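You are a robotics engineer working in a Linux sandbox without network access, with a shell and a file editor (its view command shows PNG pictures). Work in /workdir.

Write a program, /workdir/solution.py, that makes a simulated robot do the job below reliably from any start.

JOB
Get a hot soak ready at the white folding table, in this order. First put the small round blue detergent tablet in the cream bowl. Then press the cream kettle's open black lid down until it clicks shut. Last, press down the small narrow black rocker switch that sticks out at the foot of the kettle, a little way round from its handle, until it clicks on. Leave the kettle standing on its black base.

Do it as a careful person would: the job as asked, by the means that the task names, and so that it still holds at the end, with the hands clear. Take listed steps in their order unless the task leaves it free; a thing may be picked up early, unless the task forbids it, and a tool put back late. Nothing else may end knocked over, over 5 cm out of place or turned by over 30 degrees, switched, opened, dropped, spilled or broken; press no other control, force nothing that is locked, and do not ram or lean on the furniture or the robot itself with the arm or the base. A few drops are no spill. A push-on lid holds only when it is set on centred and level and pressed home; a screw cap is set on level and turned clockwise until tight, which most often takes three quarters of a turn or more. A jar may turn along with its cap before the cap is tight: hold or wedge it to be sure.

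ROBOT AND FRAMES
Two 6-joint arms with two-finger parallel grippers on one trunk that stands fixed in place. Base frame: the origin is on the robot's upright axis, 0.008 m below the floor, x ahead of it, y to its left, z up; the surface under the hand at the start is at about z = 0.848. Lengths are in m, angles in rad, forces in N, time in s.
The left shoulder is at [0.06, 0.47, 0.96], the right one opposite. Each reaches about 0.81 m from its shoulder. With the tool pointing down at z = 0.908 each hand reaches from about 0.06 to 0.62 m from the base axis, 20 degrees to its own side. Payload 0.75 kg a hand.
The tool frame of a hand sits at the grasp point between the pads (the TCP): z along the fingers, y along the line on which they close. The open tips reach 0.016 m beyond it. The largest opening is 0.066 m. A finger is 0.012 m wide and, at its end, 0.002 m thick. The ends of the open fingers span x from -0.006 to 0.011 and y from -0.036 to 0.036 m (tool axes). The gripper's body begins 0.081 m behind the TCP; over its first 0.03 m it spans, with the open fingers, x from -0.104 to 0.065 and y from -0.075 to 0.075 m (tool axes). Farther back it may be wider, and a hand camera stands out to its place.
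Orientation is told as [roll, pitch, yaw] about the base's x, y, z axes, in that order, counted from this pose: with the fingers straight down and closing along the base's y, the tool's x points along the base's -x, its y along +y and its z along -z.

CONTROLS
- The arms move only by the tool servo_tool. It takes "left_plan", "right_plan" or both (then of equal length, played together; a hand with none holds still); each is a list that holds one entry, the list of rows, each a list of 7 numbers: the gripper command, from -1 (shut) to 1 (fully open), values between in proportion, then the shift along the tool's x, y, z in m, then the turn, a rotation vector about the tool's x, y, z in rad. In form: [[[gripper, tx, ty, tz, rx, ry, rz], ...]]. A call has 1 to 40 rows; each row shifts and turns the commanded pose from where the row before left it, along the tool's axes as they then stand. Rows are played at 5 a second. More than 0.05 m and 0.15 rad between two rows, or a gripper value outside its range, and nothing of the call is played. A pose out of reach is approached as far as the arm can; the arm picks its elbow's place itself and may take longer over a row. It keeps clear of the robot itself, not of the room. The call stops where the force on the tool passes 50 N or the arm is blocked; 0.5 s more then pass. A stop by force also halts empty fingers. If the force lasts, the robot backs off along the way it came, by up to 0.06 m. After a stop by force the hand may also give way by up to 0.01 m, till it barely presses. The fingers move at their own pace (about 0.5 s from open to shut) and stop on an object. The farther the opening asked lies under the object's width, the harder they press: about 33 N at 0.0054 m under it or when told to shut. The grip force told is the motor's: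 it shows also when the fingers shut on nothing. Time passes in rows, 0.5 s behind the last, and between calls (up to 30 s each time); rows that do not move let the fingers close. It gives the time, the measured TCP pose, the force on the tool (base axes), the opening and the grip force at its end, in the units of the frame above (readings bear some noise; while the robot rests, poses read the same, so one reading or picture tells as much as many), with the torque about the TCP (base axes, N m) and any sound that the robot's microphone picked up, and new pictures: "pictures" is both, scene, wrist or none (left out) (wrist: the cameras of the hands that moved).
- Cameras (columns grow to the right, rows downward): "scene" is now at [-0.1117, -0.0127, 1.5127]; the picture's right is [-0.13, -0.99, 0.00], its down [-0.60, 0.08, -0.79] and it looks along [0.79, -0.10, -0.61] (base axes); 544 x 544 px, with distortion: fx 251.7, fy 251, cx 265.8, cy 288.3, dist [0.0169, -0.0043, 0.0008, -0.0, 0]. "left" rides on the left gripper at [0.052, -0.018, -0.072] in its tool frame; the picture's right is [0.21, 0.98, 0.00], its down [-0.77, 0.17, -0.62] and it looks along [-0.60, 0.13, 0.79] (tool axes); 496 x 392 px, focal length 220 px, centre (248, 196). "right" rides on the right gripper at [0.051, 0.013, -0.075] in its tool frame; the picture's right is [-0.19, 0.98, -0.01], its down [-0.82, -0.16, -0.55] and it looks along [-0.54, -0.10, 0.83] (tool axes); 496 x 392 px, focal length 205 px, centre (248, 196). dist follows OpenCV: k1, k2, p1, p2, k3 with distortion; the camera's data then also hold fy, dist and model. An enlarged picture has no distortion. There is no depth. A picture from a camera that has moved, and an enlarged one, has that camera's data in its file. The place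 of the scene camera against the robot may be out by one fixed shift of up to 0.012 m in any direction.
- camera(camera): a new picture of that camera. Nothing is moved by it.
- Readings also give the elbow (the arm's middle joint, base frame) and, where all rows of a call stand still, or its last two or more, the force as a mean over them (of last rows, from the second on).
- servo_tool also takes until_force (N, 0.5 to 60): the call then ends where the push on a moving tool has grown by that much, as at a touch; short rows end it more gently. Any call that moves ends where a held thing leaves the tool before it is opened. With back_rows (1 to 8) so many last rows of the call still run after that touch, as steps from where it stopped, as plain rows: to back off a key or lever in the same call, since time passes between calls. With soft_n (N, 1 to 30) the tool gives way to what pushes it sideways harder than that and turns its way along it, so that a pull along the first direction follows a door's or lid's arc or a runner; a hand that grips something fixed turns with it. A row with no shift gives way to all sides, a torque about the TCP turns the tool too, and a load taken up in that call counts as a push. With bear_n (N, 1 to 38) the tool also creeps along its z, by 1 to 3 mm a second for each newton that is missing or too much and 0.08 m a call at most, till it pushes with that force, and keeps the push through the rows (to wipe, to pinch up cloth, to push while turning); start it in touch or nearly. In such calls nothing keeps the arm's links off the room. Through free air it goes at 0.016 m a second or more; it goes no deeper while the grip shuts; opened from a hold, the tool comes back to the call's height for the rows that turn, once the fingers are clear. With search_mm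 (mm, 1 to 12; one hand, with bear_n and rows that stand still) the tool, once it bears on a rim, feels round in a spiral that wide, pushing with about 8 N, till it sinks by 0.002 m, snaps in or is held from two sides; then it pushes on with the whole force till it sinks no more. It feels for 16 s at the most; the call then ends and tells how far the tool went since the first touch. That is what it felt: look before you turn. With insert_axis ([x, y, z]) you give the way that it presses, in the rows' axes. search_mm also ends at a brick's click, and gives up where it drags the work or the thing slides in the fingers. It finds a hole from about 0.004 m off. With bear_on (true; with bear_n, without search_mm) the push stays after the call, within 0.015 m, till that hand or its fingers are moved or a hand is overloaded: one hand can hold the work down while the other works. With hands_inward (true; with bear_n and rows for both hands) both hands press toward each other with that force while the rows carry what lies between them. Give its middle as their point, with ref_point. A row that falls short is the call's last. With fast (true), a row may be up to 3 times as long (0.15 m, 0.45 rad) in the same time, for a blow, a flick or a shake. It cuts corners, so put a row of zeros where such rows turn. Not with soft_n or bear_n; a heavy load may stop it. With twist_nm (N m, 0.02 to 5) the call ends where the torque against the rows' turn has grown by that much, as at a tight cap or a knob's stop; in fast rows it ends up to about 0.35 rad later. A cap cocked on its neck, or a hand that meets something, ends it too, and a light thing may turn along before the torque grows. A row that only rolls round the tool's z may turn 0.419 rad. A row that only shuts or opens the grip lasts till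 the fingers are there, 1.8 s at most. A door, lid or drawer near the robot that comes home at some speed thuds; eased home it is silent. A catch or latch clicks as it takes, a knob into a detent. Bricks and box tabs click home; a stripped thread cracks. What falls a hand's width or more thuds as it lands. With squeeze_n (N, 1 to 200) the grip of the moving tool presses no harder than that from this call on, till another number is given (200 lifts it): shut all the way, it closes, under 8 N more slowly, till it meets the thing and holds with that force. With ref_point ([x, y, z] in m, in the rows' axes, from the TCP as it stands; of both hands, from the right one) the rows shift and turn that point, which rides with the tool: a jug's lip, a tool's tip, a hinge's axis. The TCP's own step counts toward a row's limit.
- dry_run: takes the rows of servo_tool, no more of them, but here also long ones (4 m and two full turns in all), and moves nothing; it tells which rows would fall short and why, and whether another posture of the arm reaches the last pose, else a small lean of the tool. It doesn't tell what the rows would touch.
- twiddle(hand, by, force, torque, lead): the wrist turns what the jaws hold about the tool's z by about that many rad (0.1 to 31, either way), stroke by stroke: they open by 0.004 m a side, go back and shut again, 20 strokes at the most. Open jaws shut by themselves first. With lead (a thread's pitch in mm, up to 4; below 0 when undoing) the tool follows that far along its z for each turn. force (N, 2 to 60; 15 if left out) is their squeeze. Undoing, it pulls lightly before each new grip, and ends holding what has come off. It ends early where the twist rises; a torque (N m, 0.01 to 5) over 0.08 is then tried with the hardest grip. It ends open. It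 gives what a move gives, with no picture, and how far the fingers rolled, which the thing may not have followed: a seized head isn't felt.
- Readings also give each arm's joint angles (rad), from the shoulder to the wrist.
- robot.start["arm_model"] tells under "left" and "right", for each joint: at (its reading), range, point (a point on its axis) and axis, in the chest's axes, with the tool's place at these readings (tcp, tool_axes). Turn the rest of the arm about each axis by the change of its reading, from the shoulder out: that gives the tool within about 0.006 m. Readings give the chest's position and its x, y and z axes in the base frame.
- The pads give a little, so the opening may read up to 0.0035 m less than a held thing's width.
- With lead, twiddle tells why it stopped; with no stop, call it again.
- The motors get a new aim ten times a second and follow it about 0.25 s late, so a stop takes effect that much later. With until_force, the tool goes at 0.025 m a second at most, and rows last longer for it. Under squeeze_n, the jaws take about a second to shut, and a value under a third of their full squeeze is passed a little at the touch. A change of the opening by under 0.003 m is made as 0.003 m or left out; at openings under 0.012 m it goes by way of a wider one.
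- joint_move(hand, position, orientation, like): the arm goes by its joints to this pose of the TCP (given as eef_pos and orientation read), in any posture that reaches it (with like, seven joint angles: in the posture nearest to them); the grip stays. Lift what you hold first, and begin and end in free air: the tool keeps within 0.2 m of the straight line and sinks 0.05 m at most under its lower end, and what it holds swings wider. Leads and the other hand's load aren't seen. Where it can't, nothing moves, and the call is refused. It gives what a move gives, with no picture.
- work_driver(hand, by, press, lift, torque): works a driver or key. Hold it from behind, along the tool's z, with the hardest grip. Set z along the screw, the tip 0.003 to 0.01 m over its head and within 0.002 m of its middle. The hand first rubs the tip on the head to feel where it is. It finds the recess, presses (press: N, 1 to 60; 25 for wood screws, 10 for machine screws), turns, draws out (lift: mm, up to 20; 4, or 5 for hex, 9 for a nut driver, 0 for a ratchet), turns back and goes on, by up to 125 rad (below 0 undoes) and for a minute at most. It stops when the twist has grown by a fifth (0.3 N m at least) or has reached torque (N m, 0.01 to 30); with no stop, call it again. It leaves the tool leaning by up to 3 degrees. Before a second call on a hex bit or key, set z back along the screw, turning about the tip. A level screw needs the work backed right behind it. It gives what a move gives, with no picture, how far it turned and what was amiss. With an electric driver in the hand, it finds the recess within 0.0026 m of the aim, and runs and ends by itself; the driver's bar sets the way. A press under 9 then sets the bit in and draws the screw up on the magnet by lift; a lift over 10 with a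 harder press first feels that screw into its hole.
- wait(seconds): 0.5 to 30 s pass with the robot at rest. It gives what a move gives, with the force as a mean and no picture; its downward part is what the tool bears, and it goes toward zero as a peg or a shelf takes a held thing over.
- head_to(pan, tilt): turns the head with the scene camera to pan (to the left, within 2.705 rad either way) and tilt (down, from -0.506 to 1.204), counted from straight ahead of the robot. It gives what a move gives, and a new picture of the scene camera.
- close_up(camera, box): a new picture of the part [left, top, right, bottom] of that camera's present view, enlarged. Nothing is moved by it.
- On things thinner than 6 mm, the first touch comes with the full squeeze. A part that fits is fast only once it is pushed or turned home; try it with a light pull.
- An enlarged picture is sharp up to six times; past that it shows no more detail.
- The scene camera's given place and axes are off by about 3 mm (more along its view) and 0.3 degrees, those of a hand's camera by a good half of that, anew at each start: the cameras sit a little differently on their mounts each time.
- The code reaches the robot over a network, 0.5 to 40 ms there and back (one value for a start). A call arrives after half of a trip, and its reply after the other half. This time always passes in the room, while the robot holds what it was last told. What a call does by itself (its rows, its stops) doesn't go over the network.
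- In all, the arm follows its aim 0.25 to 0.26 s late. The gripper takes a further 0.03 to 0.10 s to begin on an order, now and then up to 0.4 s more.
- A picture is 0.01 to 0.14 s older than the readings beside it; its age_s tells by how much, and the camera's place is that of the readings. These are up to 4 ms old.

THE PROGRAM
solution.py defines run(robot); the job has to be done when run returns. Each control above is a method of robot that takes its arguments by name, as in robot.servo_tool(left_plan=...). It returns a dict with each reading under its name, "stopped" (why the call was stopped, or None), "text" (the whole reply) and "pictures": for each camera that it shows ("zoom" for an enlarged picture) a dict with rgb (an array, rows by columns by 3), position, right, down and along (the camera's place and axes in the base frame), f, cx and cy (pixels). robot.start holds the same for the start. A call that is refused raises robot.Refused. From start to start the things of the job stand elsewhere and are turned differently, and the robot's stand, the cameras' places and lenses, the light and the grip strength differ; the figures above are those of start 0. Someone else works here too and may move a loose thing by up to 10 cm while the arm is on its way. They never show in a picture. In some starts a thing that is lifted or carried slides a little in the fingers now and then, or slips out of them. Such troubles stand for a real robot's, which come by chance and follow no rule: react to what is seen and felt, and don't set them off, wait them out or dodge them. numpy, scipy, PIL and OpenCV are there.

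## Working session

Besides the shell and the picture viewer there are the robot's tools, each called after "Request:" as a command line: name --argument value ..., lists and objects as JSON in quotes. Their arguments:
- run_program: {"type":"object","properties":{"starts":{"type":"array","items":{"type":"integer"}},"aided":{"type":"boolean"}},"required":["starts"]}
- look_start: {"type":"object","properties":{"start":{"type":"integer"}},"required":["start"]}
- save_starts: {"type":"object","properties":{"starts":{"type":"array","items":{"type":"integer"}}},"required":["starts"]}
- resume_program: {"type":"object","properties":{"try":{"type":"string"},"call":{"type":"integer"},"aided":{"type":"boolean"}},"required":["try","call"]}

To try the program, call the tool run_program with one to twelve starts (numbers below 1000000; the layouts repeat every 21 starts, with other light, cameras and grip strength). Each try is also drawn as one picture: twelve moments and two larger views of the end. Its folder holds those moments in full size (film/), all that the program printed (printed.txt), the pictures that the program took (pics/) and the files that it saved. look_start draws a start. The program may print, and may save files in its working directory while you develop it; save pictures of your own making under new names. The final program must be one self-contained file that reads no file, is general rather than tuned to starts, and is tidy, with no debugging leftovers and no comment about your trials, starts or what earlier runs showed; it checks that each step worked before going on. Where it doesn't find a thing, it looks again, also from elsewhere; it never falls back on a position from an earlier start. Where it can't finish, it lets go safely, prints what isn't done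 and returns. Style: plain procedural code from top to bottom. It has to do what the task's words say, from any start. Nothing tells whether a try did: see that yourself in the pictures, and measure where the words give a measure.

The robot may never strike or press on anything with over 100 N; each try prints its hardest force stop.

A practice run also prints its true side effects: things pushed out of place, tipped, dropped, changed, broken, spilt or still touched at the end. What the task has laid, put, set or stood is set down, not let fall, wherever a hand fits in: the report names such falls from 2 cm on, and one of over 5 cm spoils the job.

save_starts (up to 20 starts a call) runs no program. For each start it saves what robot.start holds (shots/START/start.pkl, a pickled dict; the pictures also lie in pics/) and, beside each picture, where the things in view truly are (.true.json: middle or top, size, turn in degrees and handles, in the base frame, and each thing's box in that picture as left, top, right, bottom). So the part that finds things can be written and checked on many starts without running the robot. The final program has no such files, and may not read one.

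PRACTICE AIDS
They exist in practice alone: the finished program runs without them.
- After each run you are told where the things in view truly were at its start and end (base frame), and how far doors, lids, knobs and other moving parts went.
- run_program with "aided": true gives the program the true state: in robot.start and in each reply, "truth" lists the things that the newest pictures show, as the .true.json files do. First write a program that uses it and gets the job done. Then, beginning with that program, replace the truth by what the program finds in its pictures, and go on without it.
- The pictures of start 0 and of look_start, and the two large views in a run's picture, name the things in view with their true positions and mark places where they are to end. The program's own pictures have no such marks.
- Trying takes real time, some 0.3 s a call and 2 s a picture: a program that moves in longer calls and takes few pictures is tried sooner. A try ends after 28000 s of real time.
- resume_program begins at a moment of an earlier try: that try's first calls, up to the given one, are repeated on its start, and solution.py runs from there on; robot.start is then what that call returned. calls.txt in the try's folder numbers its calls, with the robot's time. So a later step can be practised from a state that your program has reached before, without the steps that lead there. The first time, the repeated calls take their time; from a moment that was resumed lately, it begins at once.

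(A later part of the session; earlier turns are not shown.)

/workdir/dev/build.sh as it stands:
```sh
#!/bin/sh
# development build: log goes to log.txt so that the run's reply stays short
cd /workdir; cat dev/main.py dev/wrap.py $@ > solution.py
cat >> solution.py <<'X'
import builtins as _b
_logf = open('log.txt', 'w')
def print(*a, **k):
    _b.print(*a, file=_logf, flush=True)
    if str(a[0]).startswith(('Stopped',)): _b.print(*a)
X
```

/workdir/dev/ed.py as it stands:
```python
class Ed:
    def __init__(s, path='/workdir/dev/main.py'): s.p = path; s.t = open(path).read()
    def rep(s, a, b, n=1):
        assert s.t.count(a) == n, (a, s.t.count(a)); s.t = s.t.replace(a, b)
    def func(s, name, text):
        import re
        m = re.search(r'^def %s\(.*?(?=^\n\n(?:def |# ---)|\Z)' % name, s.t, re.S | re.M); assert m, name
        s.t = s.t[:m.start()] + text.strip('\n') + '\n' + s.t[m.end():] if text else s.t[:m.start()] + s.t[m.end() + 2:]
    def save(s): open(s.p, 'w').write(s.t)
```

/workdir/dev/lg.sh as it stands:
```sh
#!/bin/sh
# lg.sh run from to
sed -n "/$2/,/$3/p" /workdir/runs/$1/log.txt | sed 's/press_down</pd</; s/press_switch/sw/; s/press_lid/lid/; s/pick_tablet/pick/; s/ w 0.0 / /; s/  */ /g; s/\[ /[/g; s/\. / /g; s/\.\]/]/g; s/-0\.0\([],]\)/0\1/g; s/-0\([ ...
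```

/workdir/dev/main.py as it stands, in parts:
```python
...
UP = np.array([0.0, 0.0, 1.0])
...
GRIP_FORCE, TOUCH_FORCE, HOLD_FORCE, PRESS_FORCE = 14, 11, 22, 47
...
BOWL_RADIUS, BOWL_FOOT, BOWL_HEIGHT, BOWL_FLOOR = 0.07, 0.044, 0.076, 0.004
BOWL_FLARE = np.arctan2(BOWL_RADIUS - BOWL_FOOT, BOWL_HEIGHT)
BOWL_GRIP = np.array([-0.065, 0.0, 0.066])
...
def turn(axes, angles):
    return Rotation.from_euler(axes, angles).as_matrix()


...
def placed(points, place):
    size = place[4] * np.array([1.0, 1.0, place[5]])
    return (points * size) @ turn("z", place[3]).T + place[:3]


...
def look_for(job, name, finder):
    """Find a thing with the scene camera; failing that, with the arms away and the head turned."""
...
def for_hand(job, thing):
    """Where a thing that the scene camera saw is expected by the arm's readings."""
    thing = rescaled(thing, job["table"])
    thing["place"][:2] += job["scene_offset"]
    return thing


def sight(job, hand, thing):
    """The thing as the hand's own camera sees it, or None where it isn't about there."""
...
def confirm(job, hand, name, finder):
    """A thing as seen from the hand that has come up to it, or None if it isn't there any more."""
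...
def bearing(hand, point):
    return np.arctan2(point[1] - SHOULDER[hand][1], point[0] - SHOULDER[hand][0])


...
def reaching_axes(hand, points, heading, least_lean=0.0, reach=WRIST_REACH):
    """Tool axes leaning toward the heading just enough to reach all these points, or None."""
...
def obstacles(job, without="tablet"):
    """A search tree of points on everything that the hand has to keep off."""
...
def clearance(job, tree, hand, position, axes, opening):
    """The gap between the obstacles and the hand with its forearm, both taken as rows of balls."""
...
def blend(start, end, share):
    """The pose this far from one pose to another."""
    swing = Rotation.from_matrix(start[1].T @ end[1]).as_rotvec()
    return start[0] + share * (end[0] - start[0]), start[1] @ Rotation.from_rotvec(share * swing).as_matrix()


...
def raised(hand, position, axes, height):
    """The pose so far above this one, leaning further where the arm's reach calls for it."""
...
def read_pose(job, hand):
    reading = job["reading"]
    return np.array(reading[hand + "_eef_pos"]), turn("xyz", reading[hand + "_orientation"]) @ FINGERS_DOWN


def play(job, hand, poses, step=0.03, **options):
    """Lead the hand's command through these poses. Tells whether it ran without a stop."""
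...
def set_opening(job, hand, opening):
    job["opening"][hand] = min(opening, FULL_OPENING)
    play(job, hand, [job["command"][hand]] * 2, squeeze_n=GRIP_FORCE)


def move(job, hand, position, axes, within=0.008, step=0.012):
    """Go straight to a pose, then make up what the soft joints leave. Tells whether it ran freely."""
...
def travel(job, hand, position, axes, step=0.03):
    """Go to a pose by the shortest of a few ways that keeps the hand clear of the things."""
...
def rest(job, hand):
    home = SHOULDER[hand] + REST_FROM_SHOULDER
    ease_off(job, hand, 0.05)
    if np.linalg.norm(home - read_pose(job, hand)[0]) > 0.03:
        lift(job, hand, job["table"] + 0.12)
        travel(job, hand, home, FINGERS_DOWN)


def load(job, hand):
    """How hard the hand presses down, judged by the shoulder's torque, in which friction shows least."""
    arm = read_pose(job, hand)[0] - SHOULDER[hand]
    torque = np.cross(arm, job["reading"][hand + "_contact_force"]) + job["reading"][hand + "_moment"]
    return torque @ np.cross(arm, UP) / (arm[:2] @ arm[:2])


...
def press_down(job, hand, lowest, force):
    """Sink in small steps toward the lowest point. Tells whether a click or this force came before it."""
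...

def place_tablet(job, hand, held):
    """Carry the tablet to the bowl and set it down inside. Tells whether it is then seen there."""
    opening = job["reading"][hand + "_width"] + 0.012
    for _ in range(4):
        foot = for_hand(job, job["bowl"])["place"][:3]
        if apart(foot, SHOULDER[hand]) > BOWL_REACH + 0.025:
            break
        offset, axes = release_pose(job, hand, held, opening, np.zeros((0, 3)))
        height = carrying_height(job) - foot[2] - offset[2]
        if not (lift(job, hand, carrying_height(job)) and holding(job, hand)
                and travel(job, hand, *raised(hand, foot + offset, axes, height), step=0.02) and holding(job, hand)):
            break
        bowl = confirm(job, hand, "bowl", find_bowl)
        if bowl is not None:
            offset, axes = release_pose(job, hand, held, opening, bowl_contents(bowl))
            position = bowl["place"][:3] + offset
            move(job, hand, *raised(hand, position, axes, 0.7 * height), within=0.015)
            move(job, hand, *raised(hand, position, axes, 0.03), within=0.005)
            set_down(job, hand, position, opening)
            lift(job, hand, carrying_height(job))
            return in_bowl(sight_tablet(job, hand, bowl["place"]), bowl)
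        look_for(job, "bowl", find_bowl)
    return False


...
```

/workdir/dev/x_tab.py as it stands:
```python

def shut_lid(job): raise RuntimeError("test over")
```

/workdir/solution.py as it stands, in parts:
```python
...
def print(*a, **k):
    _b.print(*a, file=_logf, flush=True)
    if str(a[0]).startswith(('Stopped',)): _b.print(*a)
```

View /workdir/dev/m.png

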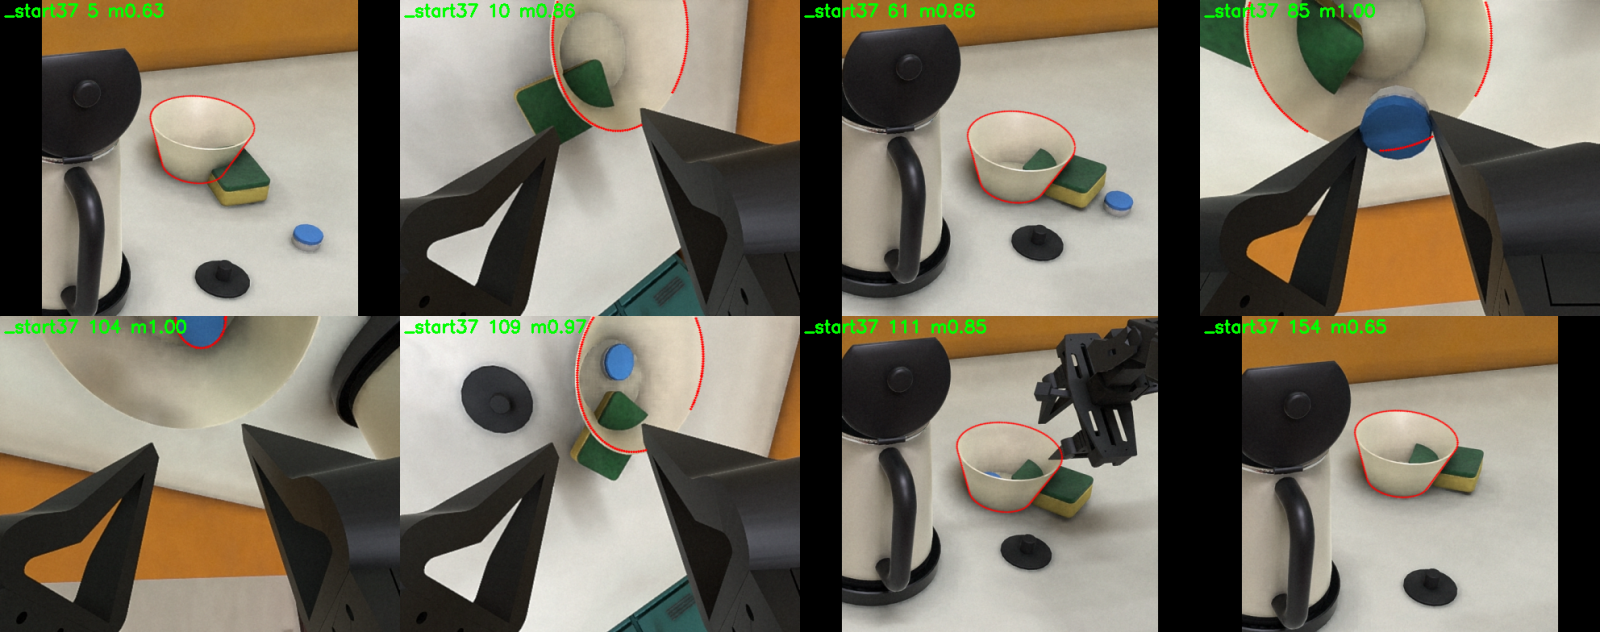

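```bash
cd /workdir && cat > /tmp/e.py <<'E'
import sys,re; sys.path.insert(0,'/workdir/dev')
from ed import Ed
e=Ed()
e.func('creep','''
def creep(job, hand, position, axes):
    """Go level to a pose in steps so short that the soft arm keeps its height."""
    for _ in range(60):
        missing = position - read_pose(job, hand)[0]
        distance = np.linalg.norm(missing[:2])
        command, share = job["command"][hand], 0.005 / max(distance, 0.005)
        pose = command[0] + missing * [share, share, 0.7], blend(command, (position, axes), share)[1]
        if distance < 0.004 or not play(job, hand, [pose]):
            break
''')
e.func('set_down','''
def set_down(job, hand, lowest, opening):
    """Lower what the hand holds until it rests, or the TCP is at this lowest point, and let go of it."""
    press_down(job, hand, lowest, TOUCH_FORCE)
    pressing = job["command"][hand]
    play(job, hand, [blend(pressing, job["unloaded"].pop(hand, pressing), 0.6)])
    set_opening(job, hand, opening)
''')
e.rep("set_down(job, hand, position, opening)","set_down(job, hand, position - 0.015 * UP, opening)")
e.rep("set_down(job, hand, position, job[","set_down(job, hand, position - 0.015 * UP, job[")
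e.func('slide_bowl','''
def rim_axes(job, hand, rim, way):
    """Tool axes for pinching the bowl's rim at each end of its way, as nearly along its wall as reach allows."""
    points, tree = (rim, rim + way), obstacles(job, without="bowl")
    ends = [reaching_axes(hand, [point + 0.01 * UP], bearing(hand, rim), BOWL_FLARE) for point in points]
    if any(axes is None for axes in ends):
        raise RuntimeError("the bowl is out of reach")
    options = [np.array(ends) @ turn("z", roll) for roll in (np.pi / 2, -np.pi / 2)]
    gaps = [min(clearance(job, tree, hand, *pose, 0.05) for pose in zip(points, option)) for option in options]
    return options[np.argmax(gaps)]


def slide_bowl(job, hand, way):
    """Take the bowl by its near rim and slide it this way over the table. Keeps count of how far it went."""
    before = job["bowl"]
    place = for_hand(job, before)["place"]
    facing = turn("z", bearing(hand, place))
    rim = placed(facing @ BOWL_GRIP, place)
    axes, end_axes = rim_axes(job, hand, rim, way)
    standoff = -0.05 * axes[:, 2]
    opening = job["opening"][hand] = 0.045
    arrived = travel(job, hand, *raised(hand, rim + standoff, axes, 0.04))
    bowl = confirm(job, hand, "bowl", find_bowl) if arrived else None
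    if bowl is None:
        rest(job, hand)
        return
    rim = rim + bowl["place"][:3] - place[:3]
    if move(job, hand, rim + standoff, axes) and move(job, hand, rim, axes, within=0.004):
        set_opening(job, hand, 0)
        goal = read_pose(job, hand)[0] + way
        creep(job, hand, goal + 0.005 * UP, end_axes)
        set_down(job, hand, goal, opening)
        job["bowl"] = dict(before, place=before["place"] + np.r_[way, 0, 0, 0])
    position, axes = job["command"][hand]
    play(job, hand, [(position - 0.008 * facing[:, 0], axes)])
    rest(job, hand)
    job["bowl_slid"] += look_for(job, "bowl", find_bowl)["place"][:3] - before["place"][:3]
''')
e.rep("BOWL_FLARE = np.arctan2(BOWL_RADIUS - BOWL_FOOT, BOWL_HEIGHT)","BOWL_FLARE = np.radians(17)")
e.save()
E
python /tmp/e.py; sh dev/build.sh dev/x_tab.py; python -c "import solution"; cat > dev/bw.sh <<'E'
for r in "$@"; do echo $r; sh /workdir/dev/lg.sh $r 'find_kettle' 'cpu' | grep 'BOWL MOVED\|STOPPED\|HEARD:[^c]' | sed 's/ F \[[^]]*\]//; s/tab-tcp.*tilt [0-9]* BOWL/BOWL/; s/ \[81.*0\]//; s/BOWL MOVED/B/' | awk '{k=$4; if (k!=p) {if (h!="") print h; print; h=""} else h=$0; p=k} END {if (h!="") print h}' | cut -c1-170 | head -24; done
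E
```

```text
(no output)
```

Request:
run_program --starts '[37,58,79,48]' --aided true

```text
start 37: the program ran to its end; ended at 137 s after 168 calls; force stops 0; side effects: none; picture: runs/025_start37/film.png
truly, at the start (base frame, m): detergent tablet middle [0.605, -0.516, 0.851], turned -4.0 degrees; kettle lid middle [0.528, -0.188, 1.117], turned to 81.8 degrees (shut 0.0, open 82.0); kettle switch middle [0.522, -0.091, 0.881], turned to 0.0 degrees (shut 0.0, open 14.0); flat basin stopper middle [0.555, -0.387, 0.856], turned 92.0 degrees; kettle middle [0.55, -0.187, 0.958], turned -178.0 degrees
truly, at the end (base frame, m): detergent tablet middle [0.8, -0.433, 0.856], turned 37.0 degrees; kettle lid middle [0.528, -0.188, 1.117], turned to 81.8 degrees (shut 0.0, open 82.0); kettle switch middle [0.522, -0.091, 0.881], turned to 0.0 degrees (shut 0.0, open 14.0); flat basin stopper middle [0.555, -0.387, 0.856], turned 92.0 degrees; kettle middle [0.55, -0.187, 0.958], turned -178.0 degrees
truly, parts that move: kettle lid turns from 0 (shut) to 82 (open) degrees: 81.8 at the start, 81.8 to 81.8 on the way, 81.8 at the end; kettle switch turns from 0 (shut) to 14 (open) degrees: 0 at the start, 0 to 0 on the way, 0 at the end
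Stopped: test over. Not done: shut the kettle's lid; switch the kettle on

start 58: the program ran to its end; ended at 130 s after 150 calls; force stops 0; side effects: none; picture: runs/025_start58/film.png
truly, at the start (base frame, m): detergent tablet middle [0.605, -0.516, 0.851], turned -4.0 degrees; kettle lid middle [0.528, -0.188, 1.117], turned to 81.8 degrees (shut 0.0, open 82.0); kettle switch middle [0.522, -0.091, 0.881], turned to 0.0 degrees (shut 0.0, open 14.0); flat basin stopper middle [0.555, -0.387, 0.856], turned 92.0 degrees; kettle middle [0.55, -0.187, 0.958], turned -178.0 degrees
truly, at the end (base frame, m): detergent tablet middle [0.805, -0.425, 0.856], turned -39.0 degrees; kettle lid middle [0.528, -0.188, 1.117], turned to 81.8 degrees (shut 0.0, open 82.0); kettle switch middle [0.522, -0.091, 0.881], turned to 0.0 degrees (shut 0.0, open 14.0); flat basin stopper middle [0.555, -0.387, 0.856], turned 92.0 degrees; kettle middle [0.55, -0.187, 0.958], turned -178.0 degrees
truly, parts that move: kettle lid turns from 0 (shut) to 82 (open) degrees: 81.8 at the start, 81.8 to 81.8 on the way, 81.8 at the end; kettle switch turns from 0 (shut) to 14 (open) degrees: 0 at the start, 0 to 0 on the way, 0 at the end
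Stopped: test over. Not done: shut the kettle's lid; switch the kettle on

start 79: the program ran to its end; ended at 132 s after 154 calls; force stops 0; side effects: none; picture: runs/025_start79/film.png
truly, at the start (base frame, m): detergent tablet middle [0.605, -0.516, 0.851], turned -4.0 degrees; kettle lid middle [0.528, -0.188, 1.117], turned to 81.8 degrees (shut 0.0, open 82.0); kettle switch middle [0.522, -0.091, 0.881], turned to 0.0 degrees (shut 0.0, open 14.0); flat basin stopper middle [0.555, -0.387, 0.856], turned 92.0 degrees; kettle middle [0.55, -0.187, 0.958], turned -178.0 degrees
truly, at the end (base frame, m): detergent tablet middle [0.808, -0.414, 0.856], turned -35.0 degrees; kettle lid middle [0.528, -0.188, 1.117], turned to 81.8 degrees (shut 0.0, open 82.0); kettle switch middle [0.522, -0.091, 0.881], turned to 0.0 degrees (shut 0.0, open 14.0); flat basin stopper middle [0.555, -0.387, 0.856], turned 92.0 degrees; kettle middle [0.55, -0.187, 0.958], turned -178.0 degrees
truly, parts that move: kettle lid turns from 0 (shut) to 82 (open) degrees: 81.8 at the start, 81.8 to 81.8 on the way, 81.8 at the end; kettle switch turns from 0 (shut) to 14 (open) degrees: 0 at the start, 0 to 0 on the way, 0 at the end
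Stopped: test over. Not done: shut the kettle's lid; switch the kettle on

start 48: the program ran to its end; ended at 135 s after 158 calls; force stops 0; side effects: none; picture: runs/025_start48/film.png
truly, at the start (base frame, m): detergent tablet middle [0.428, -0.336, 0.85], turned -40.0 degrees; kettle lid middle [0.5, 0.078, 1.119], turned to 81.8 degrees (shut 0.0, open 82.0); kettle switch middle [0.49, 0.176, 0.88], turned to 0.0 degrees (shut 0.0, open 14.0)
truly, at the end (base frame, m): kettle lid middle [0.5, 0.078, 1.119], turned to 81.8 degrees (shut 0.0, open 82.0); kettle switch middle [0.49, 0.176, 0.88], turned to 0.0 degrees (shut 0.0, open 14.0)
truly, parts that move: kettle lid turns from 0 (shut) to 82 (open) degrees: 81.8 at the start, 81.8 to 81.8 on the way, 81.8 at the end; kettle switch turns from 0 (shut) to 14 (open) degrees: 0 at the start, 0 to 0 on the way, 0 at the end
Stopped: test over. Not done: shut the kettle's lid; switch the kettle on
```

```bash
cd /workdir && sh dev/bw.sh 025_start37 025_start58 025_start79 025_start48 | sed 's/ \[0\.[0-9]* -0\.[0-9 .]*\] err \[[^]]*\]//; s/slide_bowl/slide/; s/place_tablet/place/'
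```

```text
025_start37
 19 16.2 r set_opening<slide lean 28 L -2 w 0.0036 B [4 -6 14] tilt 13 yaw -4.0 foot 0.841
 20 16.9 r creep<slide lean 28 L 7 w 0.0038 B [-2 0 -5] tilt 13 yaw -3.0 foot 0.836
 42 32.6 r creep<slide lean 15 L 0 w 0.0038 B [-5 0 -2] tilt 1 yaw -3.0 foot 0.842
 43 33.5 r pd<set_down lean 15 L 0 w 0.0038 B [0 0 -1] tilt 1 yaw -3.0 foot 0.842
 48 37.2 r pd<set_down lean 15 L 2 w 0.0038 B [0 1 0] tilt 0 yaw -3.0 foot 0.843
 53 40.8 r set_down<slide lean 15 L -3 w 0.0039 B [-1 0 0] tilt 0 yaw -3.0 foot 0.842
 54 41.9 r set_opening<set_down lean 15 L 2 w 0.0446 B [3 0 0] tilt 1 yaw -3.0 foot 0.842
 55 42.6 r slide<work_on_tablet lean 14 L 1 w 0.0445 B [-2 1 0] tilt 1 yaw -1.0 foot 0.842
 107 85.7 r pd<set_down lean 16 L 10 w 0.0343 B [-1 0 0] tilt 1 yaw -2.0 foot 0.842
 109 87.1 r pd<set_down lean 15 L -5 w 0.0343 B [-1 0 -1] tilt 1 yaw -2.0 foot 0.842 [81.8, 0.
 111 88.5 r set_down<place lean 16 L 1 w 0.0343 B [0 0 1] tilt 2 yaw -2.0 foot 0.842 [81
 134 109.2 r set_opening<slide lean 17 L 1 w 0.0022 B [3 -10 2] tilt 3 yaw -12.0 foot 0.843
 135 109.9 r creep<slide lean 17 L -4 w 0.0022 B [2 0 1] tilt 3 yaw -12.0 foot 0.844
 157 125.5 r creep<slide lean 25 L -7 w 0.0022 B [7 1 0] tilt 9 yaw -12.0 foot 0.844
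 158 126.2 r pd<set_down lean 25 L -2 w 0.0022 B [0 0 -2] tilt 9 yaw -12.0 foot 0.843
 160 127.7 r pd<set_down lean 26 L 5 w 0.0022 B [0 0 -3] tilt 10 yaw -12.0 foot 0.837
 162 129.5 r set_opening<set_down lean 25 L 0 w 0.045 B [-5 0 -10] tilt 1 yaw -5.0 foot 0.842 HEARD:thud
 163 130.3 r slide<return_bowl lean 25 L 6 w 0.0445 B [-8 8 2] tilt 3 yaw 0.0 foot 0.84
 164 132.0 r lift<rest lean 28 L -7 w 0.045 B [-1 0 -2] tilt 1 yaw 2.0 foot 0.842
025_start58
 18 15.6 r set_opening<slide lean 30 L 0 w 0.0037 B [9 1 17] tilt 17 yaw 5.0 foot 0.838
 19 16.3 r creep<slide lean 29 L 4 w 0.0037 B [-4 0 -6] tilt 16 yaw 5.0 foot 0.832
 42 33.2 r creep<slide lean 15 L -1 w 0.0037 B [-5 0 -1] tilt 3 yaw 5.0 foot 0.841
 43 34.0 r pd<set_down lean 15 L 2 w 0.0037 B [-1 1 0] tilt 3 yaw 5.0 foot 0.841
 53 41.2 r pd<set_down lean 15 L 15 w 0.0037 B [0 1 1] tilt 4 yaw 5.0 foot 0.839
 55 43.0 r set_opening<set_down lean 15 L 0 w 0.0451 B [3 -2 -3] tilt 1 yaw 5.0 foot 0.842
 99 80.7 r pd<set_down lean 17 L -4 w 0.0336 B [1 0 0] tilt 1 yaw 5.0 foot 0.842
 102 82.9 r pd<set_down lean 18 L 12 w 0.0334 B [-1 0 -1] tilt 1 yaw 5.0 foot 0.842
 103 83.6 r set_down<place lean 18 L -3 w 0.0334 B [0 0 1] tilt 2 yaw 5.0 foot 0.842 [8
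 117 102.0 r set_opening<slide lean 17 L 0 w 0.0037 B [5 4 4] tilt 3 yaw 8.0 foot 0.844
 118 102.7 r creep<slide lean 17 L -1 w 0.0037 B [2 -1 0] tilt 3 yaw 8.0 foot 0.845
 141 119.7 r creep<slide lean 26 L -6 w 0.0037 B [6 1 0] tilt 12 yaw 9.0 foot 0.847
 142 120.4 r pd<set_down lean 26 L 5 w 0.0037 B [2 0 -2] tilt 12 yaw 9.0 foot 0.845
 143 121.1 r pd<set_down lean 26 L 7 w 0.0037 B [-1 -1 -9] tilt 12 yaw 9.0 foot 0.837
 145 123.0 r set_opening<set_down lean 26 L 1 w 0.0446 B [3 1 -9] tilt 1 yaw 11.0 foot 0.842
 146 123.8 r slide<return_bowl lean 25 L 4 w 0.0446 B [-8 -4 4] tilt 4 yaw 10.0 foot 0.841
 147 125.7 r lift<rest lean 30 L -9 w 0.0446 B [-2 -2 -4] tilt 1 yaw 10.0 foot 0.842
025_start79
 14 9.9 r move<slide lean 29 L -4 w 0.045 B [0 1 0] tilt 1 yaw 2.0 foot 0.842
 15 13.3 r set_opening<slide lean 29 L -2 w 0.0022 B [10 8 14] tilt 14 yaw 12.0 foot 0.836
 16 14.0 r creep<slide lean 29 L 7 w 0.0022 B [-3 0 -4] tilt 15 yaw 12.0 foot 0.831
 38 30.3 r creep<slide lean 15 L 1 w 0.0022 B [-7 0 0] tilt 2 yaw 12.0 foot 0.841
 40 31.9 r pd<set_down lean 15 L 1 w 0.0022 B [0 1 0] tilt 2 yaw 12.0 foot 0.841
 49 38.6 r pd<set_down lean 15 L 11 w 0.0022 B [1 0 0] tilt 2 yaw 13.0 foot 0.841
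 50 39.3 r set_down<slide lean 15 L 5 w 0.0022 B [-1 0 0] tilt 2 yaw 13.0 foot 0.841
 51 40.5 r set_opening<set_down lean 15 L 1 w 0.045 B [1 -1 -1] tilt 1 yaw 13.0 foot 0.842
 96 80.3 r pd<set_down lean 17 L -3 w 0.0332 B [1 1 0] tilt 1 yaw 13.0 foot 0.842
 100 83.6 r set_opening<set_down lean 17 L -2 w 0.0453 B [-1 2 0] tilt 0 yaw 15.0 foot 0.843 [81
 101 85.8 r lift<place lean 21 L -7 w 0.0453 B [0 -1 0] tilt 1 yaw 14.0 foot 0.842
 122 104.4 r set_opening<slide lean 17 L 3 w 0.0022 B [-1 3 1] tilt 2 yaw 17.0 foot 0.841
 123 105.2 r creep<slide lean 17 L 0 w 0.0022 B [3 0 2] tilt 2 yaw 17.0 foot 0.844
 145 121.7 r creep<slide lean 25 L -6 w 0.0022 B [9 1 -1] tilt 9 yaw 18.0 foot 0.843
 146 122.4 r pd<set_down lean 25 L -6 w 0.0022 B [1 0 -2] tilt 9 yaw 18.0 foot 0.841
 147 123.2 r pd<set_down lean 24 L -4 w 0.0022 B [0 0 -4] tilt 8 yaw 18.0 foot 0.838
 148 124.0 r set_down<slide lean 25 L -5 w 0.0022 B [2 0 0] tilt 9 yaw 18.0 foot 0.837
 149 125.6 r set_opening<set_down lean 25 L 5 w 0.045 B [4 -3 -7] tilt 1 yaw 12.0 foot 0.842
 150 126.4 r slide<return_bowl lean 23 L 3 w 0.045 B [-8 1 2] tilt 3 yaw 16.0 foot 0.842
 151 128.3 r lift<rest lean 29 L -7 w 0.045 B [-1 1 -2] tilt 1 yaw 18.0 foot 0.842
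025_start48
 15 13.4 r set_opening<slide lean 32 L -2 w 0.0039 B [1 6 11] tilt 15 yaw 61.0 foot 0.828
 16 14.3 r creep<slide lean 31 L 7 w 0.0042 B [-2 0 1] tilt 17 yaw 62.0 foot 0.825
 45 35.6 r creep<slide lean 15 L 1 w 0.0039 B [-6 -2 0] tilt 0 yaw 61.0 foot 0.841
 47 37.0 r pd<set_down lean 16 L 5 w 0.0039 B [0 0 1] tilt 0 yaw 61.0 foot 0.841
 51 39.9 r pd<set_down lean 16 L 11 w 0.0042 B [-1 -1 0] tilt 1 yaw 61.0 foot 0.841
 52 40.7 r set_down<slide lean 16 L 0 w 0.0039 B [0 1 0] tilt 1 yaw 61.0 foot 0.841
 53 41.8 r set_opening<set_down lean 15 L 3 w 0.0445 B [0 0 -1] tilt 0 yaw 61.0 foot 0.841
 101 81.6 r pd<set_down lean 8 L 12 w 0.0314 B [0 -1 0] tilt 0 yaw 61.0 foot 0.841
 119 101.6 r set_opening<slide lean 17 L 4 w 0.0034 B [-6 2 1] tilt 1 yaw 65.0 foot 0.84
 120 102.3 r creep<slide lean 17 L -4 w 0.0034 B [2 1 0] tilt 1 yaw 65.0 foot 0.84
 149 123.8 r creep<slide lean 28 L -7 w 0.0034 B [6 2 1] tilt 13 yaw 66.0 foot 0.84
 150 124.5 r pd<set_down lean 28 L -6 w 0.0034 B [1 0 -3] tilt 13 yaw 66.0 foot 0.836 [81
 151 125.2 r pd<set_down lean 28 L -4 w 0.0034 B [0 0 -3] tilt 13 yaw 66.0 foot 0.834 [81
 152 125.9 r set_down<slide lean 28 L -5 w 0.0034 B [1 0 1] tilt 13 yaw 66.0 foot 0.8
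 153 127.9 r set_opening<set_down lean 28 L -3 w 0.0448 B [3 2 -15] tilt 0 yaw 65.0 foot 0.841
 154 128.6 r slide<return_bowl lean 26 L 3 w 0.0448 B [-7 -7 0] tilt 0 yaw 66.0 foot 0
```

```bash
cd /workdir && cat > /tmp/e.py <<'E'
import sys,re; sys.path.insert(0,'/workdir/dev')
from ed import Ed
e=Ed()
e.rep("def rim_axes(job, hand, rim, way):","def rim_axes(job, hand, points, heading):")
e.rep("at each end of its way, as nearly","at each of these points, as nearly")
e.rep('''    points, tree = (rim, rim + way), obstacles(job, without="bowl")
    ends = [reaching_axes(hand, [point + 0.01 * UP], bearing(hand, rim), BOWL_FLARE) for point in points]''',
'''    tree = obstacles(job, without="bowl")
    ends = [reaching_axes(hand, [point + 0.01 * UP], heading, BOWL_FLARE) for point in points]''')
e.func('slide_bowl','''
def slide_bowl(job, hand, way):
    """Take the bowl by its near rim and slide it this way over the table. Keeps count of how far it went."""
    before = job["bowl"]
    place = for_hand(job, before)["place"]
    heading = bearing(hand, place[:3] + way / 2)
    grip = turn("z", heading) @ BOWL_GRIP
    rim = placed(grip, place)
    axes, end_axes = rim_axes(job, hand, [rim, rim + way], heading)
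    opening = job["opening"][hand] = 0.045
    arrived = travel(job, hand, *raised(hand, rim - 0.05 * axes[:, 2], axes, 0.04))
    bowl = confirm(job, hand, "bowl", find_bowl) if arrived else None
    if bowl is None:
        rest(job, hand)
        return
    for standoff, within in ((0.05, 0.008), (0.015, 0.005)):
        arrived = arrived and move(job, hand, placed(grip, bowl["place"]) - standoff * axes[:, 2], axes, within)
        bowl = sight(job, hand, bowl) or bowl
    if arrived and move(job, hand, placed(grip, bowl["place"]), axes, within=0.003):
        set_opening(job, hand, 0)
        goal = read_pose(job, hand)[0] + way
        creep(job, hand, goal + 0.005 * UP, end_axes)
        set_down(job, hand, goal, opening)
        job["bowl"] = dict(before, place=before["place"] + np.r_[way, 0, 0, 0])
    rest(job, hand)
    job["bowl_slid"] += look_for(job, "bowl", find_bowl)["place"][:3] - before["place"][:3]
''')
e.save()
E
python /tmp/e.py; sh dev/build.sh dev/x_tab.py; python -c "import solution"
```

```text
(no output)
```

Request:
run_program --starts '[79,100,48,69,57]' --aided true

```text
start 79: the program ran to its end; ended at 144 s after 169 calls; force stops 0; side effects: none; picture: runs/026_start79/film.png
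truly, at the start (base frame, m): detergent tablet middle [0.605, -0.516, 0.851], turned -4.0 degrees; kettle lid middle [0.528, -0.188, 1.117], turned to 81.8 degrees (shut 0.0, open 82.0); kettle switch middle [0.522, -0.091, 0.881], turned to 0.0 degrees (shut 0.0, open 14.0); flat basin stopper middle [0.555, -0.387, 0.856], turned 92.0 degrees; kettle middle [0.55, -0.187, 0.958], turned -178.0 degrees
truly, at the end (base frame, m): detergent tablet middle [0.815, -0.431, 0.855], turned 5.0 degrees; kettle lid middle [0.528, -0.188, 1.117], turned to 81.8 degrees (shut 0.0, open 82.0); kettle switch middle [0.522, -0.091, 0.881], turned to 0.0 degrees (shut 0.0, open 14.0); flat basin stopper middle [0.553, -0.386, 0.856], turned 91.0 degrees; kettle middle [0.55, -0.187, 0.958], turned -178.0 degrees
truly, parts that move: kettle lid turns from 0 (shut) to 82 (open) degrees: 81.8 at the start, 81.8 to 81.8 on the way, 81.8 at the end; kettle switch turns from 0 (shut) to 14 (open) degrees: 0 at the start, 0 to 0 on the way, 0 at the end
Stopped: test over. Not done: shut the kettle's lid; switch the kettle on

start 100: the program ran to its end; ended at 134 s after 156 calls; force stops 0; side effects: none; picture: runs/026_start100/film.png
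truly, at the start (base frame, m): detergent tablet middle [0.605, -0.516, 0.851], turned -4.0 degrees; kettle lid middle [0.528, -0.188, 1.117], turned to 81.8 degrees (shut 0.0, open 82.0); kettle switch middle [0.522, -0.091, 0.881], turned to 0.0 degrees (shut 0.0, open 14.0); flat basin stopper middle [0.555, -0.387, 0.856], turned 92.0 degrees; kettle middle [0.55, -0.187, 0.958], turned -178.0 degrees
truly, at the end (base frame, m): detergent tablet middle [0.816, -0.413, 0.856], turned -53.0 degrees; kettle lid middle [0.528, -0.188, 1.117], turned to 81.8 degrees (shut 0.0, open 82.0); kettle switch middle [0.522, -0.091, 0.881], turned to 0.0 degrees (shut 0.0, open 14.0); flat basin stopper middle [0.555, -0.387, 0.856], turned 92.0 degrees; kettle middle [0.55, -0.187, 0.958], turned -178.0 degrees
truly, parts that move: kettle lid turns from 0 (shut) to 82 (open) degrees: 81.8 at the start, 81.8 to 81.8 on the way, 81.8 at the end; kettle switch turns from 0 (shut) to 14 (open) degrees: 0 at the start, 0 to 0 on the way, 0 at the end
Stopped: test over. Not done: shut the kettle's lid; switch the kettle on

start 48: the program ran to its end; ended at 134 s after 159 calls; force stops 0; side effects: none; picture: runs/026_start48/film.png
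truly, at the start (base frame, m): detergent tablet middle [0.428, -0.336, 0.85], turned -40.0 degrees; kettle lid middle [0.5, 0.078, 1.119], turned to 81.8 degrees (shut 0.0, open 82.0); kettle switch middle [0.49, 0.176, 0.88], turned to 0.0 degrees (shut 0.0, open 14.0)
truly, at the end (base frame, m): kettle lid middle [0.5, 0.078, 1.119], turned to 81.8 degrees (shut 0.0, open 82.0); kettle switch middle [0.49, 0.176, 0.88], turned to 0.0 degrees (shut 0.0, open 14.0)
truly, parts that move: kettle lid turns from 0 (shut) to 82 (open) degrees: 81.8 at the start, 81.8 to 81.8 on the way, 81.8 at the end; kettle switch turns from 0 (shut) to 14 (open) degrees: 0 at the start, 0 to 0 on the way, 0 at the end
Stopped: test over. Not done: shut the kettle's lid; switch the kettle on

start 69: the program ran to its end; ended at 131 s after 161 calls; force stops 0; side effects: none; picture: runs/026_start69/film.png
truly, at the start (base frame, m): detergent tablet middle [0.428, -0.336, 0.85], turned -40.0 degrees; kettle lid middle [0.5, 0.078, 1.119], turned to 81.8 degrees (shut 0.0, open 82.0); kettle switch middle [0.49, 0.176, 0.88], turned to 0.0 degrees (shut 0.0, open 14.0)
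truly, at the end (base frame, m): detergent tablet middle [0.762, -0.169, 0.854], turned -57.0 degrees; kettle lid middle [0.5, 0.078, 1.119], turned to 81.8 degrees (shut 0.0, open 82.0); kettle switch middle [0.49, 0.176, 0.88], turned to 0.0 degrees (shut 0.0, open 14.0)
truly, parts that move: kettle lid turns from 0 (shut) to 82 (open) degrees: 81.8 at the start, 81.8 to 81.8 on the way, 81.8 at the end; kettle switch turns from 0 (shut) to 14 (open) degrees: 0 at the start, 0 to 0 on the way, 0 at the end
Stopped: test over. Not done: shut the kettle's lid; switch the kettle on

start 57: the program ran to its end; ended at 121 s after 134 calls; force stops 0; side effects: none; picture: runs/026_start57/film.png
truly, at the start (base frame, m): detergent tablet middle [0.494, -0.194, 0.856], turned -114.0 degrees; kettle lid middle [0.548, 0.106, 1.137], turned to 81.7 degrees (shut 0.0, open 82.0); kettle switch middle [0.535, 0.208, 0.888], turned to 0.0 degrees (shut 0.0, open 14.0)
truly, at the end (base frame, m): detergent tablet middle [0.656, -0.113, 0.86], turned -53.0 degrees; kettle lid middle [0.548, 0.106, 1.137], turned to 81.7 degrees (shut 0.0, open 82.0); kettle switch middle [0.535, 0.208, 0.888], turned to 0.0 degrees (shut 0.0, open 14.0)
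truly, parts that move: kettle lid turns from 0 (shut) to 82 (open) degrees: 81.7 at the start, 81.7 to 81.7 on the way, 81.7 at the end; kettle switch turns from 0 (shut) to 14 (open) degrees: 0 at the start, 0 to 0 on the way, 0 at the end
Stopped: test over. Not done: shut the kettle's lid; switch the kettle on
```

```bash
cd /workdir && cat > dev/bw.py <<'E'
import sys,pickle,numpy as np
for d in sys.argv[1:]:
    L=pickle.load(open(f'/workdir/runs/{d}/readings.pkl','rb'))['log']
    B=[(r['n'],r['who'],r['truth']['starch bowl']) for r in L if 'starch bowl' in r['truth']]
    ev=[f"{n}:{w.split('<')[0][:8]}<{w.split('<')[1][:5]} {b['yaw']-a['yaw']:+.0f}/t{b['tilt']}" for (_,_,a),(n,w,b) in zip(B,B[1:]) if abs(b['yaw']-a['yaw'])>=2]
    print(d,'yaw',B[0][2]['yaw'],'->',B[-1][2]['yaw'],'shift',np.round((np.array(B[-1][2]['centre'])-B[0][2]['centre'])*1000),ev,[(r['n'],r['heard']) for r in L if r.get('heard')])
E
python dev/bw.py 026_start79 026_start100 026_start48 026_start69 026_start57; for s in 79 100 48 69; do grep 'sight cream\|sight: ' runs/026_start$s/log.txt | sed 's/cream: \[[^]]*\]//; s/ size.*//; s/  */ /g' | head -8; done
```

```text
026_start79 yaw 2.0 -> -17.0 shift [3. 9. 0.] ['18:set_open<slide -13/t14', '114:set_open<set_d -6/t1', '164:set_open<set_d -2/t3', '165:lift<rest +2/t1'] []
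026_start100 yaw 2.0 -> 8.0 shift [12.  7.  0.] ['56:set_open<set_d +9/t1', '106:set_open<set_d +2/t1', '151:set_open<set_d -7/t1'] []
026_start48 yaw 55.0 -> 89.0 shift [10.  3.  0.] ['18:set_open<slide +5/t14', '118:set_open<slide +3/t1', '154:set_open<set_d +26/t0'] []
026_start69 yaw 55.0 -> 40.0 shift [ 2. -7.  0.] ['18:set_open<slide -5/t16', '120:set_open<slide -8/t4'] []
026_start57 yaw -44.0 -> -42.0 shift [2. 2. 0.] [] []
10 sight turn [ 5.1 -5. -1.4] match 0.79 ERR [ 8. 5. -5.]
14 sight turn [ 5. -4.8 -1.1] match 0.69 ERR [ 5. 7. -5.]
16 sight turn [ 5.2 -4.7 -0.5] match 0.70 ERR [ 4. 8. -4.]
92 sight turn [ 3.6 -5.5 0.3] match 1.00 ERR [-2. -7. 0.]
131 sight turn [ 3.9 -4.2 -2.7] match 0.91 ERR [ 4. -0. -1.]
135 sight turn [ 4.2 -4.2 1. ] match 0.87 ERR [ 2. 5. -1.]
137 sight turn [ 3.7 -3.6 0.8] match 0.74 ERR [ 2. 5. -2.]
10 sight turn [ 4.6 -4.5 -0.6] match 0.78 ERR [ 6. 2. -5.]
16 sight turn [ 4.4 -3.8 0.4] match 0.66 ERR [ 5. 8. -5.]
20 sight turn [ 4.6 -4.1 1.8] match 0.69 ERR [ 4. 9. -5.]
87 sight turn [ 4.6 -5. 0.9] match 1.00 ERR [-1. -6. 0.]
115 sight turn [ 5.2 -3.1 -0.8] match 0.96 ERR [ 2. 9. -4.]
119 sight turn [ 5.1 -3.7 -0.1] match 0.97 ERR [ 2. 9. -2.]
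121 sight turn [ 4.6 -4.8 0.3] match 0.96 ERR [0. 9. 1.]
10 sight turn [ 3.1 -1.3 -0.7] match 0.93 ERR [ 3. 1. -0.]
14 sight turn [ 3.1 -1.6 0.1] match 0.86 ERR [1. 2. 0.]
16 sight turn [ 3.6 -1.8 -0.5] match 0.88 ERR [-0. 1. 1.]
86 sight turn [ 2.4 -1.4 0.9] match 1.00 ERR [ 1. -6. -15.]
109 sight turn [ 2.3 -0.9 0. ] match 0.82 ERR [ 3. -3. -1.]
114 sight turn [2.9 0.3 0.1] match 0.97 ERR [-0. -2. -3.]
116 sight turn [1.4 2.6 0.5] match 0.90 ERR [-1. -1. -6.]
10 sight turn [ 1.3 -2.4 0.1] match 0.86 ERR [ 7. 0. -1.]
14 sight turn [ 1.8 -2.5 -0.2] match 0.74 ERR [ 5. 0. -1.]
16 sight turn [ 2.9 -3.3 0.7] match 0.67 ERR [3. 1. 2.]
87 sight turn [ 1.5 -0.2 -0.2] match 1.00 ERR [ 4. -2. -2.]
112 sight turn [ 2.5 -0.4 0.3] match 1.00 ERR [ 4. -2. -2.]
116 sight turn [ 1.5 -1.1 -1.1] match 1.00 ERR [ 4. -4. -1.]
118 sight turn [ 1.9 -1.2 -0.8] match 1.00 ERR [ 2. -1. -1.]
```

```bash
cd /workdir && python - <<'E'
import pickle,numpy as np
for d,a,b in (('026_start48',148,157),('026_start100',52,58),('026_start100',147,153),('024_start37',146,153)):
    L=pickle.load(open(f'/workdir/runs/{d}/readings.pkl','rb'))['log']; print(d)
    for r in L:
        if a<=r['n']<=b:
            T=r['truth']; B=T.get('starch bowl'); t=T.get('detergent tablet'); s=T.get('sponge')
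            print(r['n'],r['who'][:18],r['right_eef_pos'],r['right_width'],B and (B['centre'],B['yaw'],B['tilt']),t and (t['centre'],t['yaw'],t['tilt']), s and s['centre'])
E
```

```text
026_start48
148 creep<slide_bowl [0.6796, -0.1938, 0.9042] 0.0039 ([0.735, -0.163, 0.898], 63.0, 13) ([0.74, -0.168, 0.873], -32.0, 13) None
149 creep<slide_bowl [0.684, -0.1917, 0.9046] 0.0039 ([0.74, -0.161, 0.899], 63.0, 13) ([0.74, -0.168, 0.873], -32.0, 13) None
150 press_down<set_dow [0.6849, -0.1918, 0.901] 0.0039 ([0.741, -0.161, 0.895], 63.0, 13) ([0.729, -0.173, 0.866], -32.0, 13) None
151 press_down<set_dow [0.6855, -0.1914, 0.9012] 0.0039 ([0.741, -0.161, 0.896], 63.0, 13) ([0.727, -0.174, 0.866], -32.0, 13) None
152 press_down<set_dow [0.6866, -0.191, 0.8995] 0.0039 ([0.742, -0.16, 0.895], 63.0, 13) ([0.728, -0.174, 0.864], -32.0, 13) None
153 set_down<slide_bow [0.687, -0.191, 0.8983] 0.0039 ([0.743, -0.16, 0.893], 63.0, 13) ([0.728, -0.174, 0.862], -32.0, 13) None
154 set_opening<set_do [0.6869, -0.1907, 0.901] 0.0445 ([0.754, -0.155, 0.879], 89.0, 0) ([0.744, -0.178, 0.854], -4.0, 0) None
155 lift<rest [0.6868, -0.1915, 0.9384] 0.0445 ([0.753, -0.156, 0.879], 89.0, 0) ([0.743, -0.179, 0.854], -4.0, 0) None
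156 lift<rest [0.6887, -0.191, 0.9752] 0.0445 ([0.753, -0.156, 0.879], 89.0, 0) ([0.743, -0.179, 0.854], -4.0, 0) None
157 travel<rest [0.3061, -0.4676, 1.1567] 0.0445 None ([0.743, -0.179, 0.854], -4.0, 0) None
026_start100
52 press_down<set_dow [0.622, -0.4024, 0.9038] 0.0036 ([0.687, -0.405, 0.879], 3.0, 1) ([0.605, -0.516, 0.851], -4.0, 0) [0.635, -0.44, 0.86]
53 press_down<set_dow [0.6218, -0.4024, 0.9038] 0.004 ([0.686, -0.405, 0.879], 3.0, 1) ([0.605, -0.516, 0.851], -4.0, 0) [0.635, -0.44, 0.86]
54 press_down<set_dow [0.6216, -0.4025, 0.9035] 0.004 ([0.686, -0.405, 0.879], 3.0, 1) ([0.605, -0.516, 0.851], -4.0, 0) [0.635, -0.44, 0.86]
55 set_down<slide_bow [0.6218, -0.4024, 0.9035] 0.004 ([0.686, -0.405, 0.879], 3.0, 1) ([0.605, -0.516, 0.851], -4.0, 0) [0.635, -0.44, 0.86]
56 set_opening<set_do [0.6206, -0.4026, 0.9035] 0.0454 ([0.684, -0.403, 0.879], 12.0, 1) ([0.605, -0.516, 0.851], -4.0, 0) [0.638, -0.445, 0.861]
57 lift<rest [0.6197, -0.4027, 0.9495] 0.0454 ([0.684, -0.403, 0.879], 12.0, 1) ([0.605, -0.516, 0.851], -4.0, 0) [0.638, -0.445, 0.861]
58 lift<rest [0.6216, -0.4026, 0.966] 0.0454 ([0.684, -0.403, 0.879], 12.0, 1) ([0.605, -0.516, 0.851], -4.0, 0) [0.638, -0.445, 0.861]
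026_start100
147 press_down<set_dow [0.7271, -0.4287, 0.9028] 0.0022 ([0.796, -0.426, 0.888], 16.0, 8) ([0.81, -0.409, 0.866], -43.0, 8) [0.757, -0.471, 0.863]
148 press_down<set_dow [0.7275, -0.4288, 0.9026] 0.0022 ([0.797, -0.426, 0.887], 15.0, 8) ([0.811, -0.409, 0.866], -44.0, 8) [0.757, -0.471, 0.863]
149 press_down<set_dow [0.7281, -0.4273, 0.8976] 0.0022 ([0.797, -0.426, 0.886], 15.0, 10) ([0.811, -0.409, 0.864], -44.0, 10) [0.757, -0.471, 0.862]
150 set_down<slide_bow [0.7275, -0.4287, 0.9021] 0.0022 ([0.797, -0.426, 0.887], 15.0, 8) ([0.81, -0.409, 0.865], -44.0, 8) [0.757, -0.471, 0.863]
151 set_opening<set_do [0.7276, -0.4283, 0.8992] 0.0454 ([0.803, -0.428, 0.879], 8.0, 1) ([0.816, -0.413, 0.856], -53.0, 1) [0.755, -0.467, 0.86]
152 lift<rest [0.7268, -0.4266, 0.9485] 0.0454 ([0.803, -0.428, 0.879], 8.0, 1) ([0.816, -0.413, 0.856], -53.0, 1) [0.755, -0.467, 0.86]
153 lift<rest [0.729, -0.4275, 0.9723] 0.0454 ([0.803, -0.428, 0.879], 8.0, 1) ([0.816, -0.413, 0.856], -53.0, 1) [0.755, -0.467, 0.86]
024_start37
146 set_down<slide_bow [0.736, -0.4369, 0.8821] 0.0027 ([0.796, -0.425, 0.89], 46.0, 16) ([0.784, -0.411, 0.861], -8.0, 16) [0.785, -0.488, 0.87]
147 set_opening<set_do [0.7356, -0.4367, 0.878] 0.0447 ([0.801, -0.425, 0.879], 44.0, 1) ([0.782, -0.411, 0.856], -9.0, 1) [0.785, -0.487, 0.863]
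148 set_opening<slide_ [0.7356, -0.4367, 0.878] 0.0447 ([0.801, -0.425, 0.879], 44.0, 1) ([0.782, -0.411, 0.856], -9.0, 1) [0.785, -0.487, 0.863]
149 move<slide_bowl [0.7108, -0.4389, 0.8967] 0.0447 ([0.783, -0.426, 0.879], 54.0, 1) ([0.762, -0.416, 0.856], 1.0, 1) [0.778, -0.49, 0.863]
150 move<slide_bowl [0.7118, -0.4396, 0.9138] 0.0447 ([0.783, -0.426, 0.879], 54.0, 1) ([0.762, -0.416, 0.856], 1.0, 1) [0.778, -0.49, 0.863]
151 lift<rest [0.7141, -0.4435, 0.9964] 0.0447 ([0.783, -0.426, 0.879], 54.0, 1) ([0.762, -0.416, 0.856], 1.0, 1) [0.778, -0.49, 0.863]
152 travel<rest [0.3075, -0.4692, 1.1583] 0.0447 None ([0.762, -0.416, 0.856], 1.0, 1) None
```

```bash
cd /workdir && cat > solution.py <<'E'
def run(robot):
    def show(r):
        r=robot.camera(camera='right')
        print(r.get('right_width'), [(t['centre'],t['yaw'],t['tilt']) for t in r['truth'] if t['name']=='starch bowl' and 'top' not in t])
    w=robot.start['right_width']; show(0)
    for o in [w+0.0032*k for k in (1,2,3,4,5,6)]+[0.045]:
        show(robot.servo_tool(right_plan=[[[2*o/0.066-1,0,0,0,0,0,0]]*2], squeeze_n=14))
E
```

```text
(no output)
```

Request:
resume_program --try "026_start48" --call 153 --aided true

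```text
start 48: the program ran to its end; ended at 135 s after 15 calls; force stops 0; side effects: none; picture: runs/027_start48/film.png
truly, at the start (base frame, m): detergent tablet middle [0.428, -0.336, 0.85], turned -40.0 degrees; kettle lid middle [0.5, 0.078, 1.119], turned to 81.8 degrees (shut 0.0, open 82.0); kettle switch middle [0.49, 0.176, 0.88], turned to 0.0 degrees (shut 0.0, open 14.0)
truly, at the end (base frame, m): detergent tablet middle [0.726, -0.178, 0.854], turned -29.0 degrees; starch bowl top [0.743, -0.164, 0.845], turned 59.0 degrees; kettle lid middle [0.5, 0.078, 1.119], turned to 81.8 degrees (shut 0.0, open 82.0); kettle switch middle [0.49, 0.176, 0.88], turned to 0.0 degrees (shut 0.0, open 14.0); starch bowl middle [0.743, -0.164, 0.879], turned 59.0 degrees; flat basin stopper middle [0.448, -0.126, 0.854], turned 94.0 degrees; kettle base middle [0.554, 0.082, 0.853], turned -176.0 degrees; kettle middle [0.522, 0.08, 0.957], turned -176.0 degrees
truly, parts that move: kettle lid turns from 0 (shut) to 82 (open) degrees: 81.8 at the start, 81.8 to 81.8 on the way, 81.8 at the end; kettle switch turns from 0 (shut) to 14 (open) degrees: 0 at the start, 0 to 0 on the way, 0 at the end
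None [([0.743, -0.16, 0.893], 63.0, 13)]
None [([0.744, -0.163, 0.882], 59.0, 4)]
None [([0.743, -0.164, 0.879], 59.0, 0)]
None [([0.743, -0.164, 0.879], 59.0, 0)]
None [([0.743, -0.164, 0.879], 59.0, 0)]
None [([0.743, -0.164, 0.879], 59.0, 0)]
None [([0.743, -0.164, 0.879], 59.0, 0)]
None [([0.743, -0.164, 0.879], 59.0, 0)]
```

Request:
resume_program --try "024_start37" --call 54 --aided true

```text
start 37: the program ran to its end; ended at 48 s after 15 calls; force stops 0; side effects: starch bowl was pushed out of place; picture: runs/028_start37/film.png
truly, at the start (base frame, m): detergent tablet middle [0.605, -0.516, 0.851], turned -4.0 degrees; kettle lid middle [0.528, -0.188, 1.117], turned to 81.8 degrees (shut 0.0, open 82.0); kettle switch middle [0.522, -0.091, 0.881], turned to 0.0 degrees (shut 0.0, open 14.0); flat basin stopper middle [0.555, -0.387, 0.856], turned 92.0 degrees; kettle middle [0.55, -0.187, 0.958], turned -178.0 degrees
truly, at the end (base frame, m): detergent tablet middle [0.605, -0.516, 0.851], turned -4.0 degrees; starch bowl top [0.685, -0.4, 0.847], turned 18.0 degrees; kettle lid middle [0.528, -0.188, 1.117], turned to 81.8 degrees (shut 0.0, open 82.0); kettle switch middle [0.522, -0.091, 0.881], turned to 0.0 degrees (shut 0.0, open 14.0); sponge middle [0.642, -0.448, 0.863]; starch bowl middle [0.685, -0.4, 0.879], turned 18.0 degrees; flat basin stopper middle [0.555, -0.387, 0.856], turned 92.0 degrees; kettle base middle [0.582, -0.186, 0.854], turned -178.0 degrees; kettle middle [0.55, -0.187, 0.958], turned -178.0 degrees
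truly, parts that move: kettle lid turns from 0 (shut) to 82 (open) degrees: 81.8 at the start, 81.8 to 81.8 on the way, 81.8 at the end; kettle switch turns from 0 (shut) to 14 (open) degrees: 0 at the start, 0 to 0 on the way, 0 at the end
None [([0.688, -0.409, 0.888], -3.0, 14)]
None [([0.683, -0.401, 0.881], 17.0, 3)]
None [([0.683, -0.4, 0.88], 18.0, 2)]
None [([0.684, -0.4, 0.88], 18.0, 1)]
None [([0.685, -0.4, 0.879], 18.0, 1)]
None [([0.685, -0.4, 0.879], 18.0, 1)]
None [([0.685, -0.4, 0.879], 18.0, 1)]
None [([0.685, -0.4, 0.879], 18.0, 1)]
```

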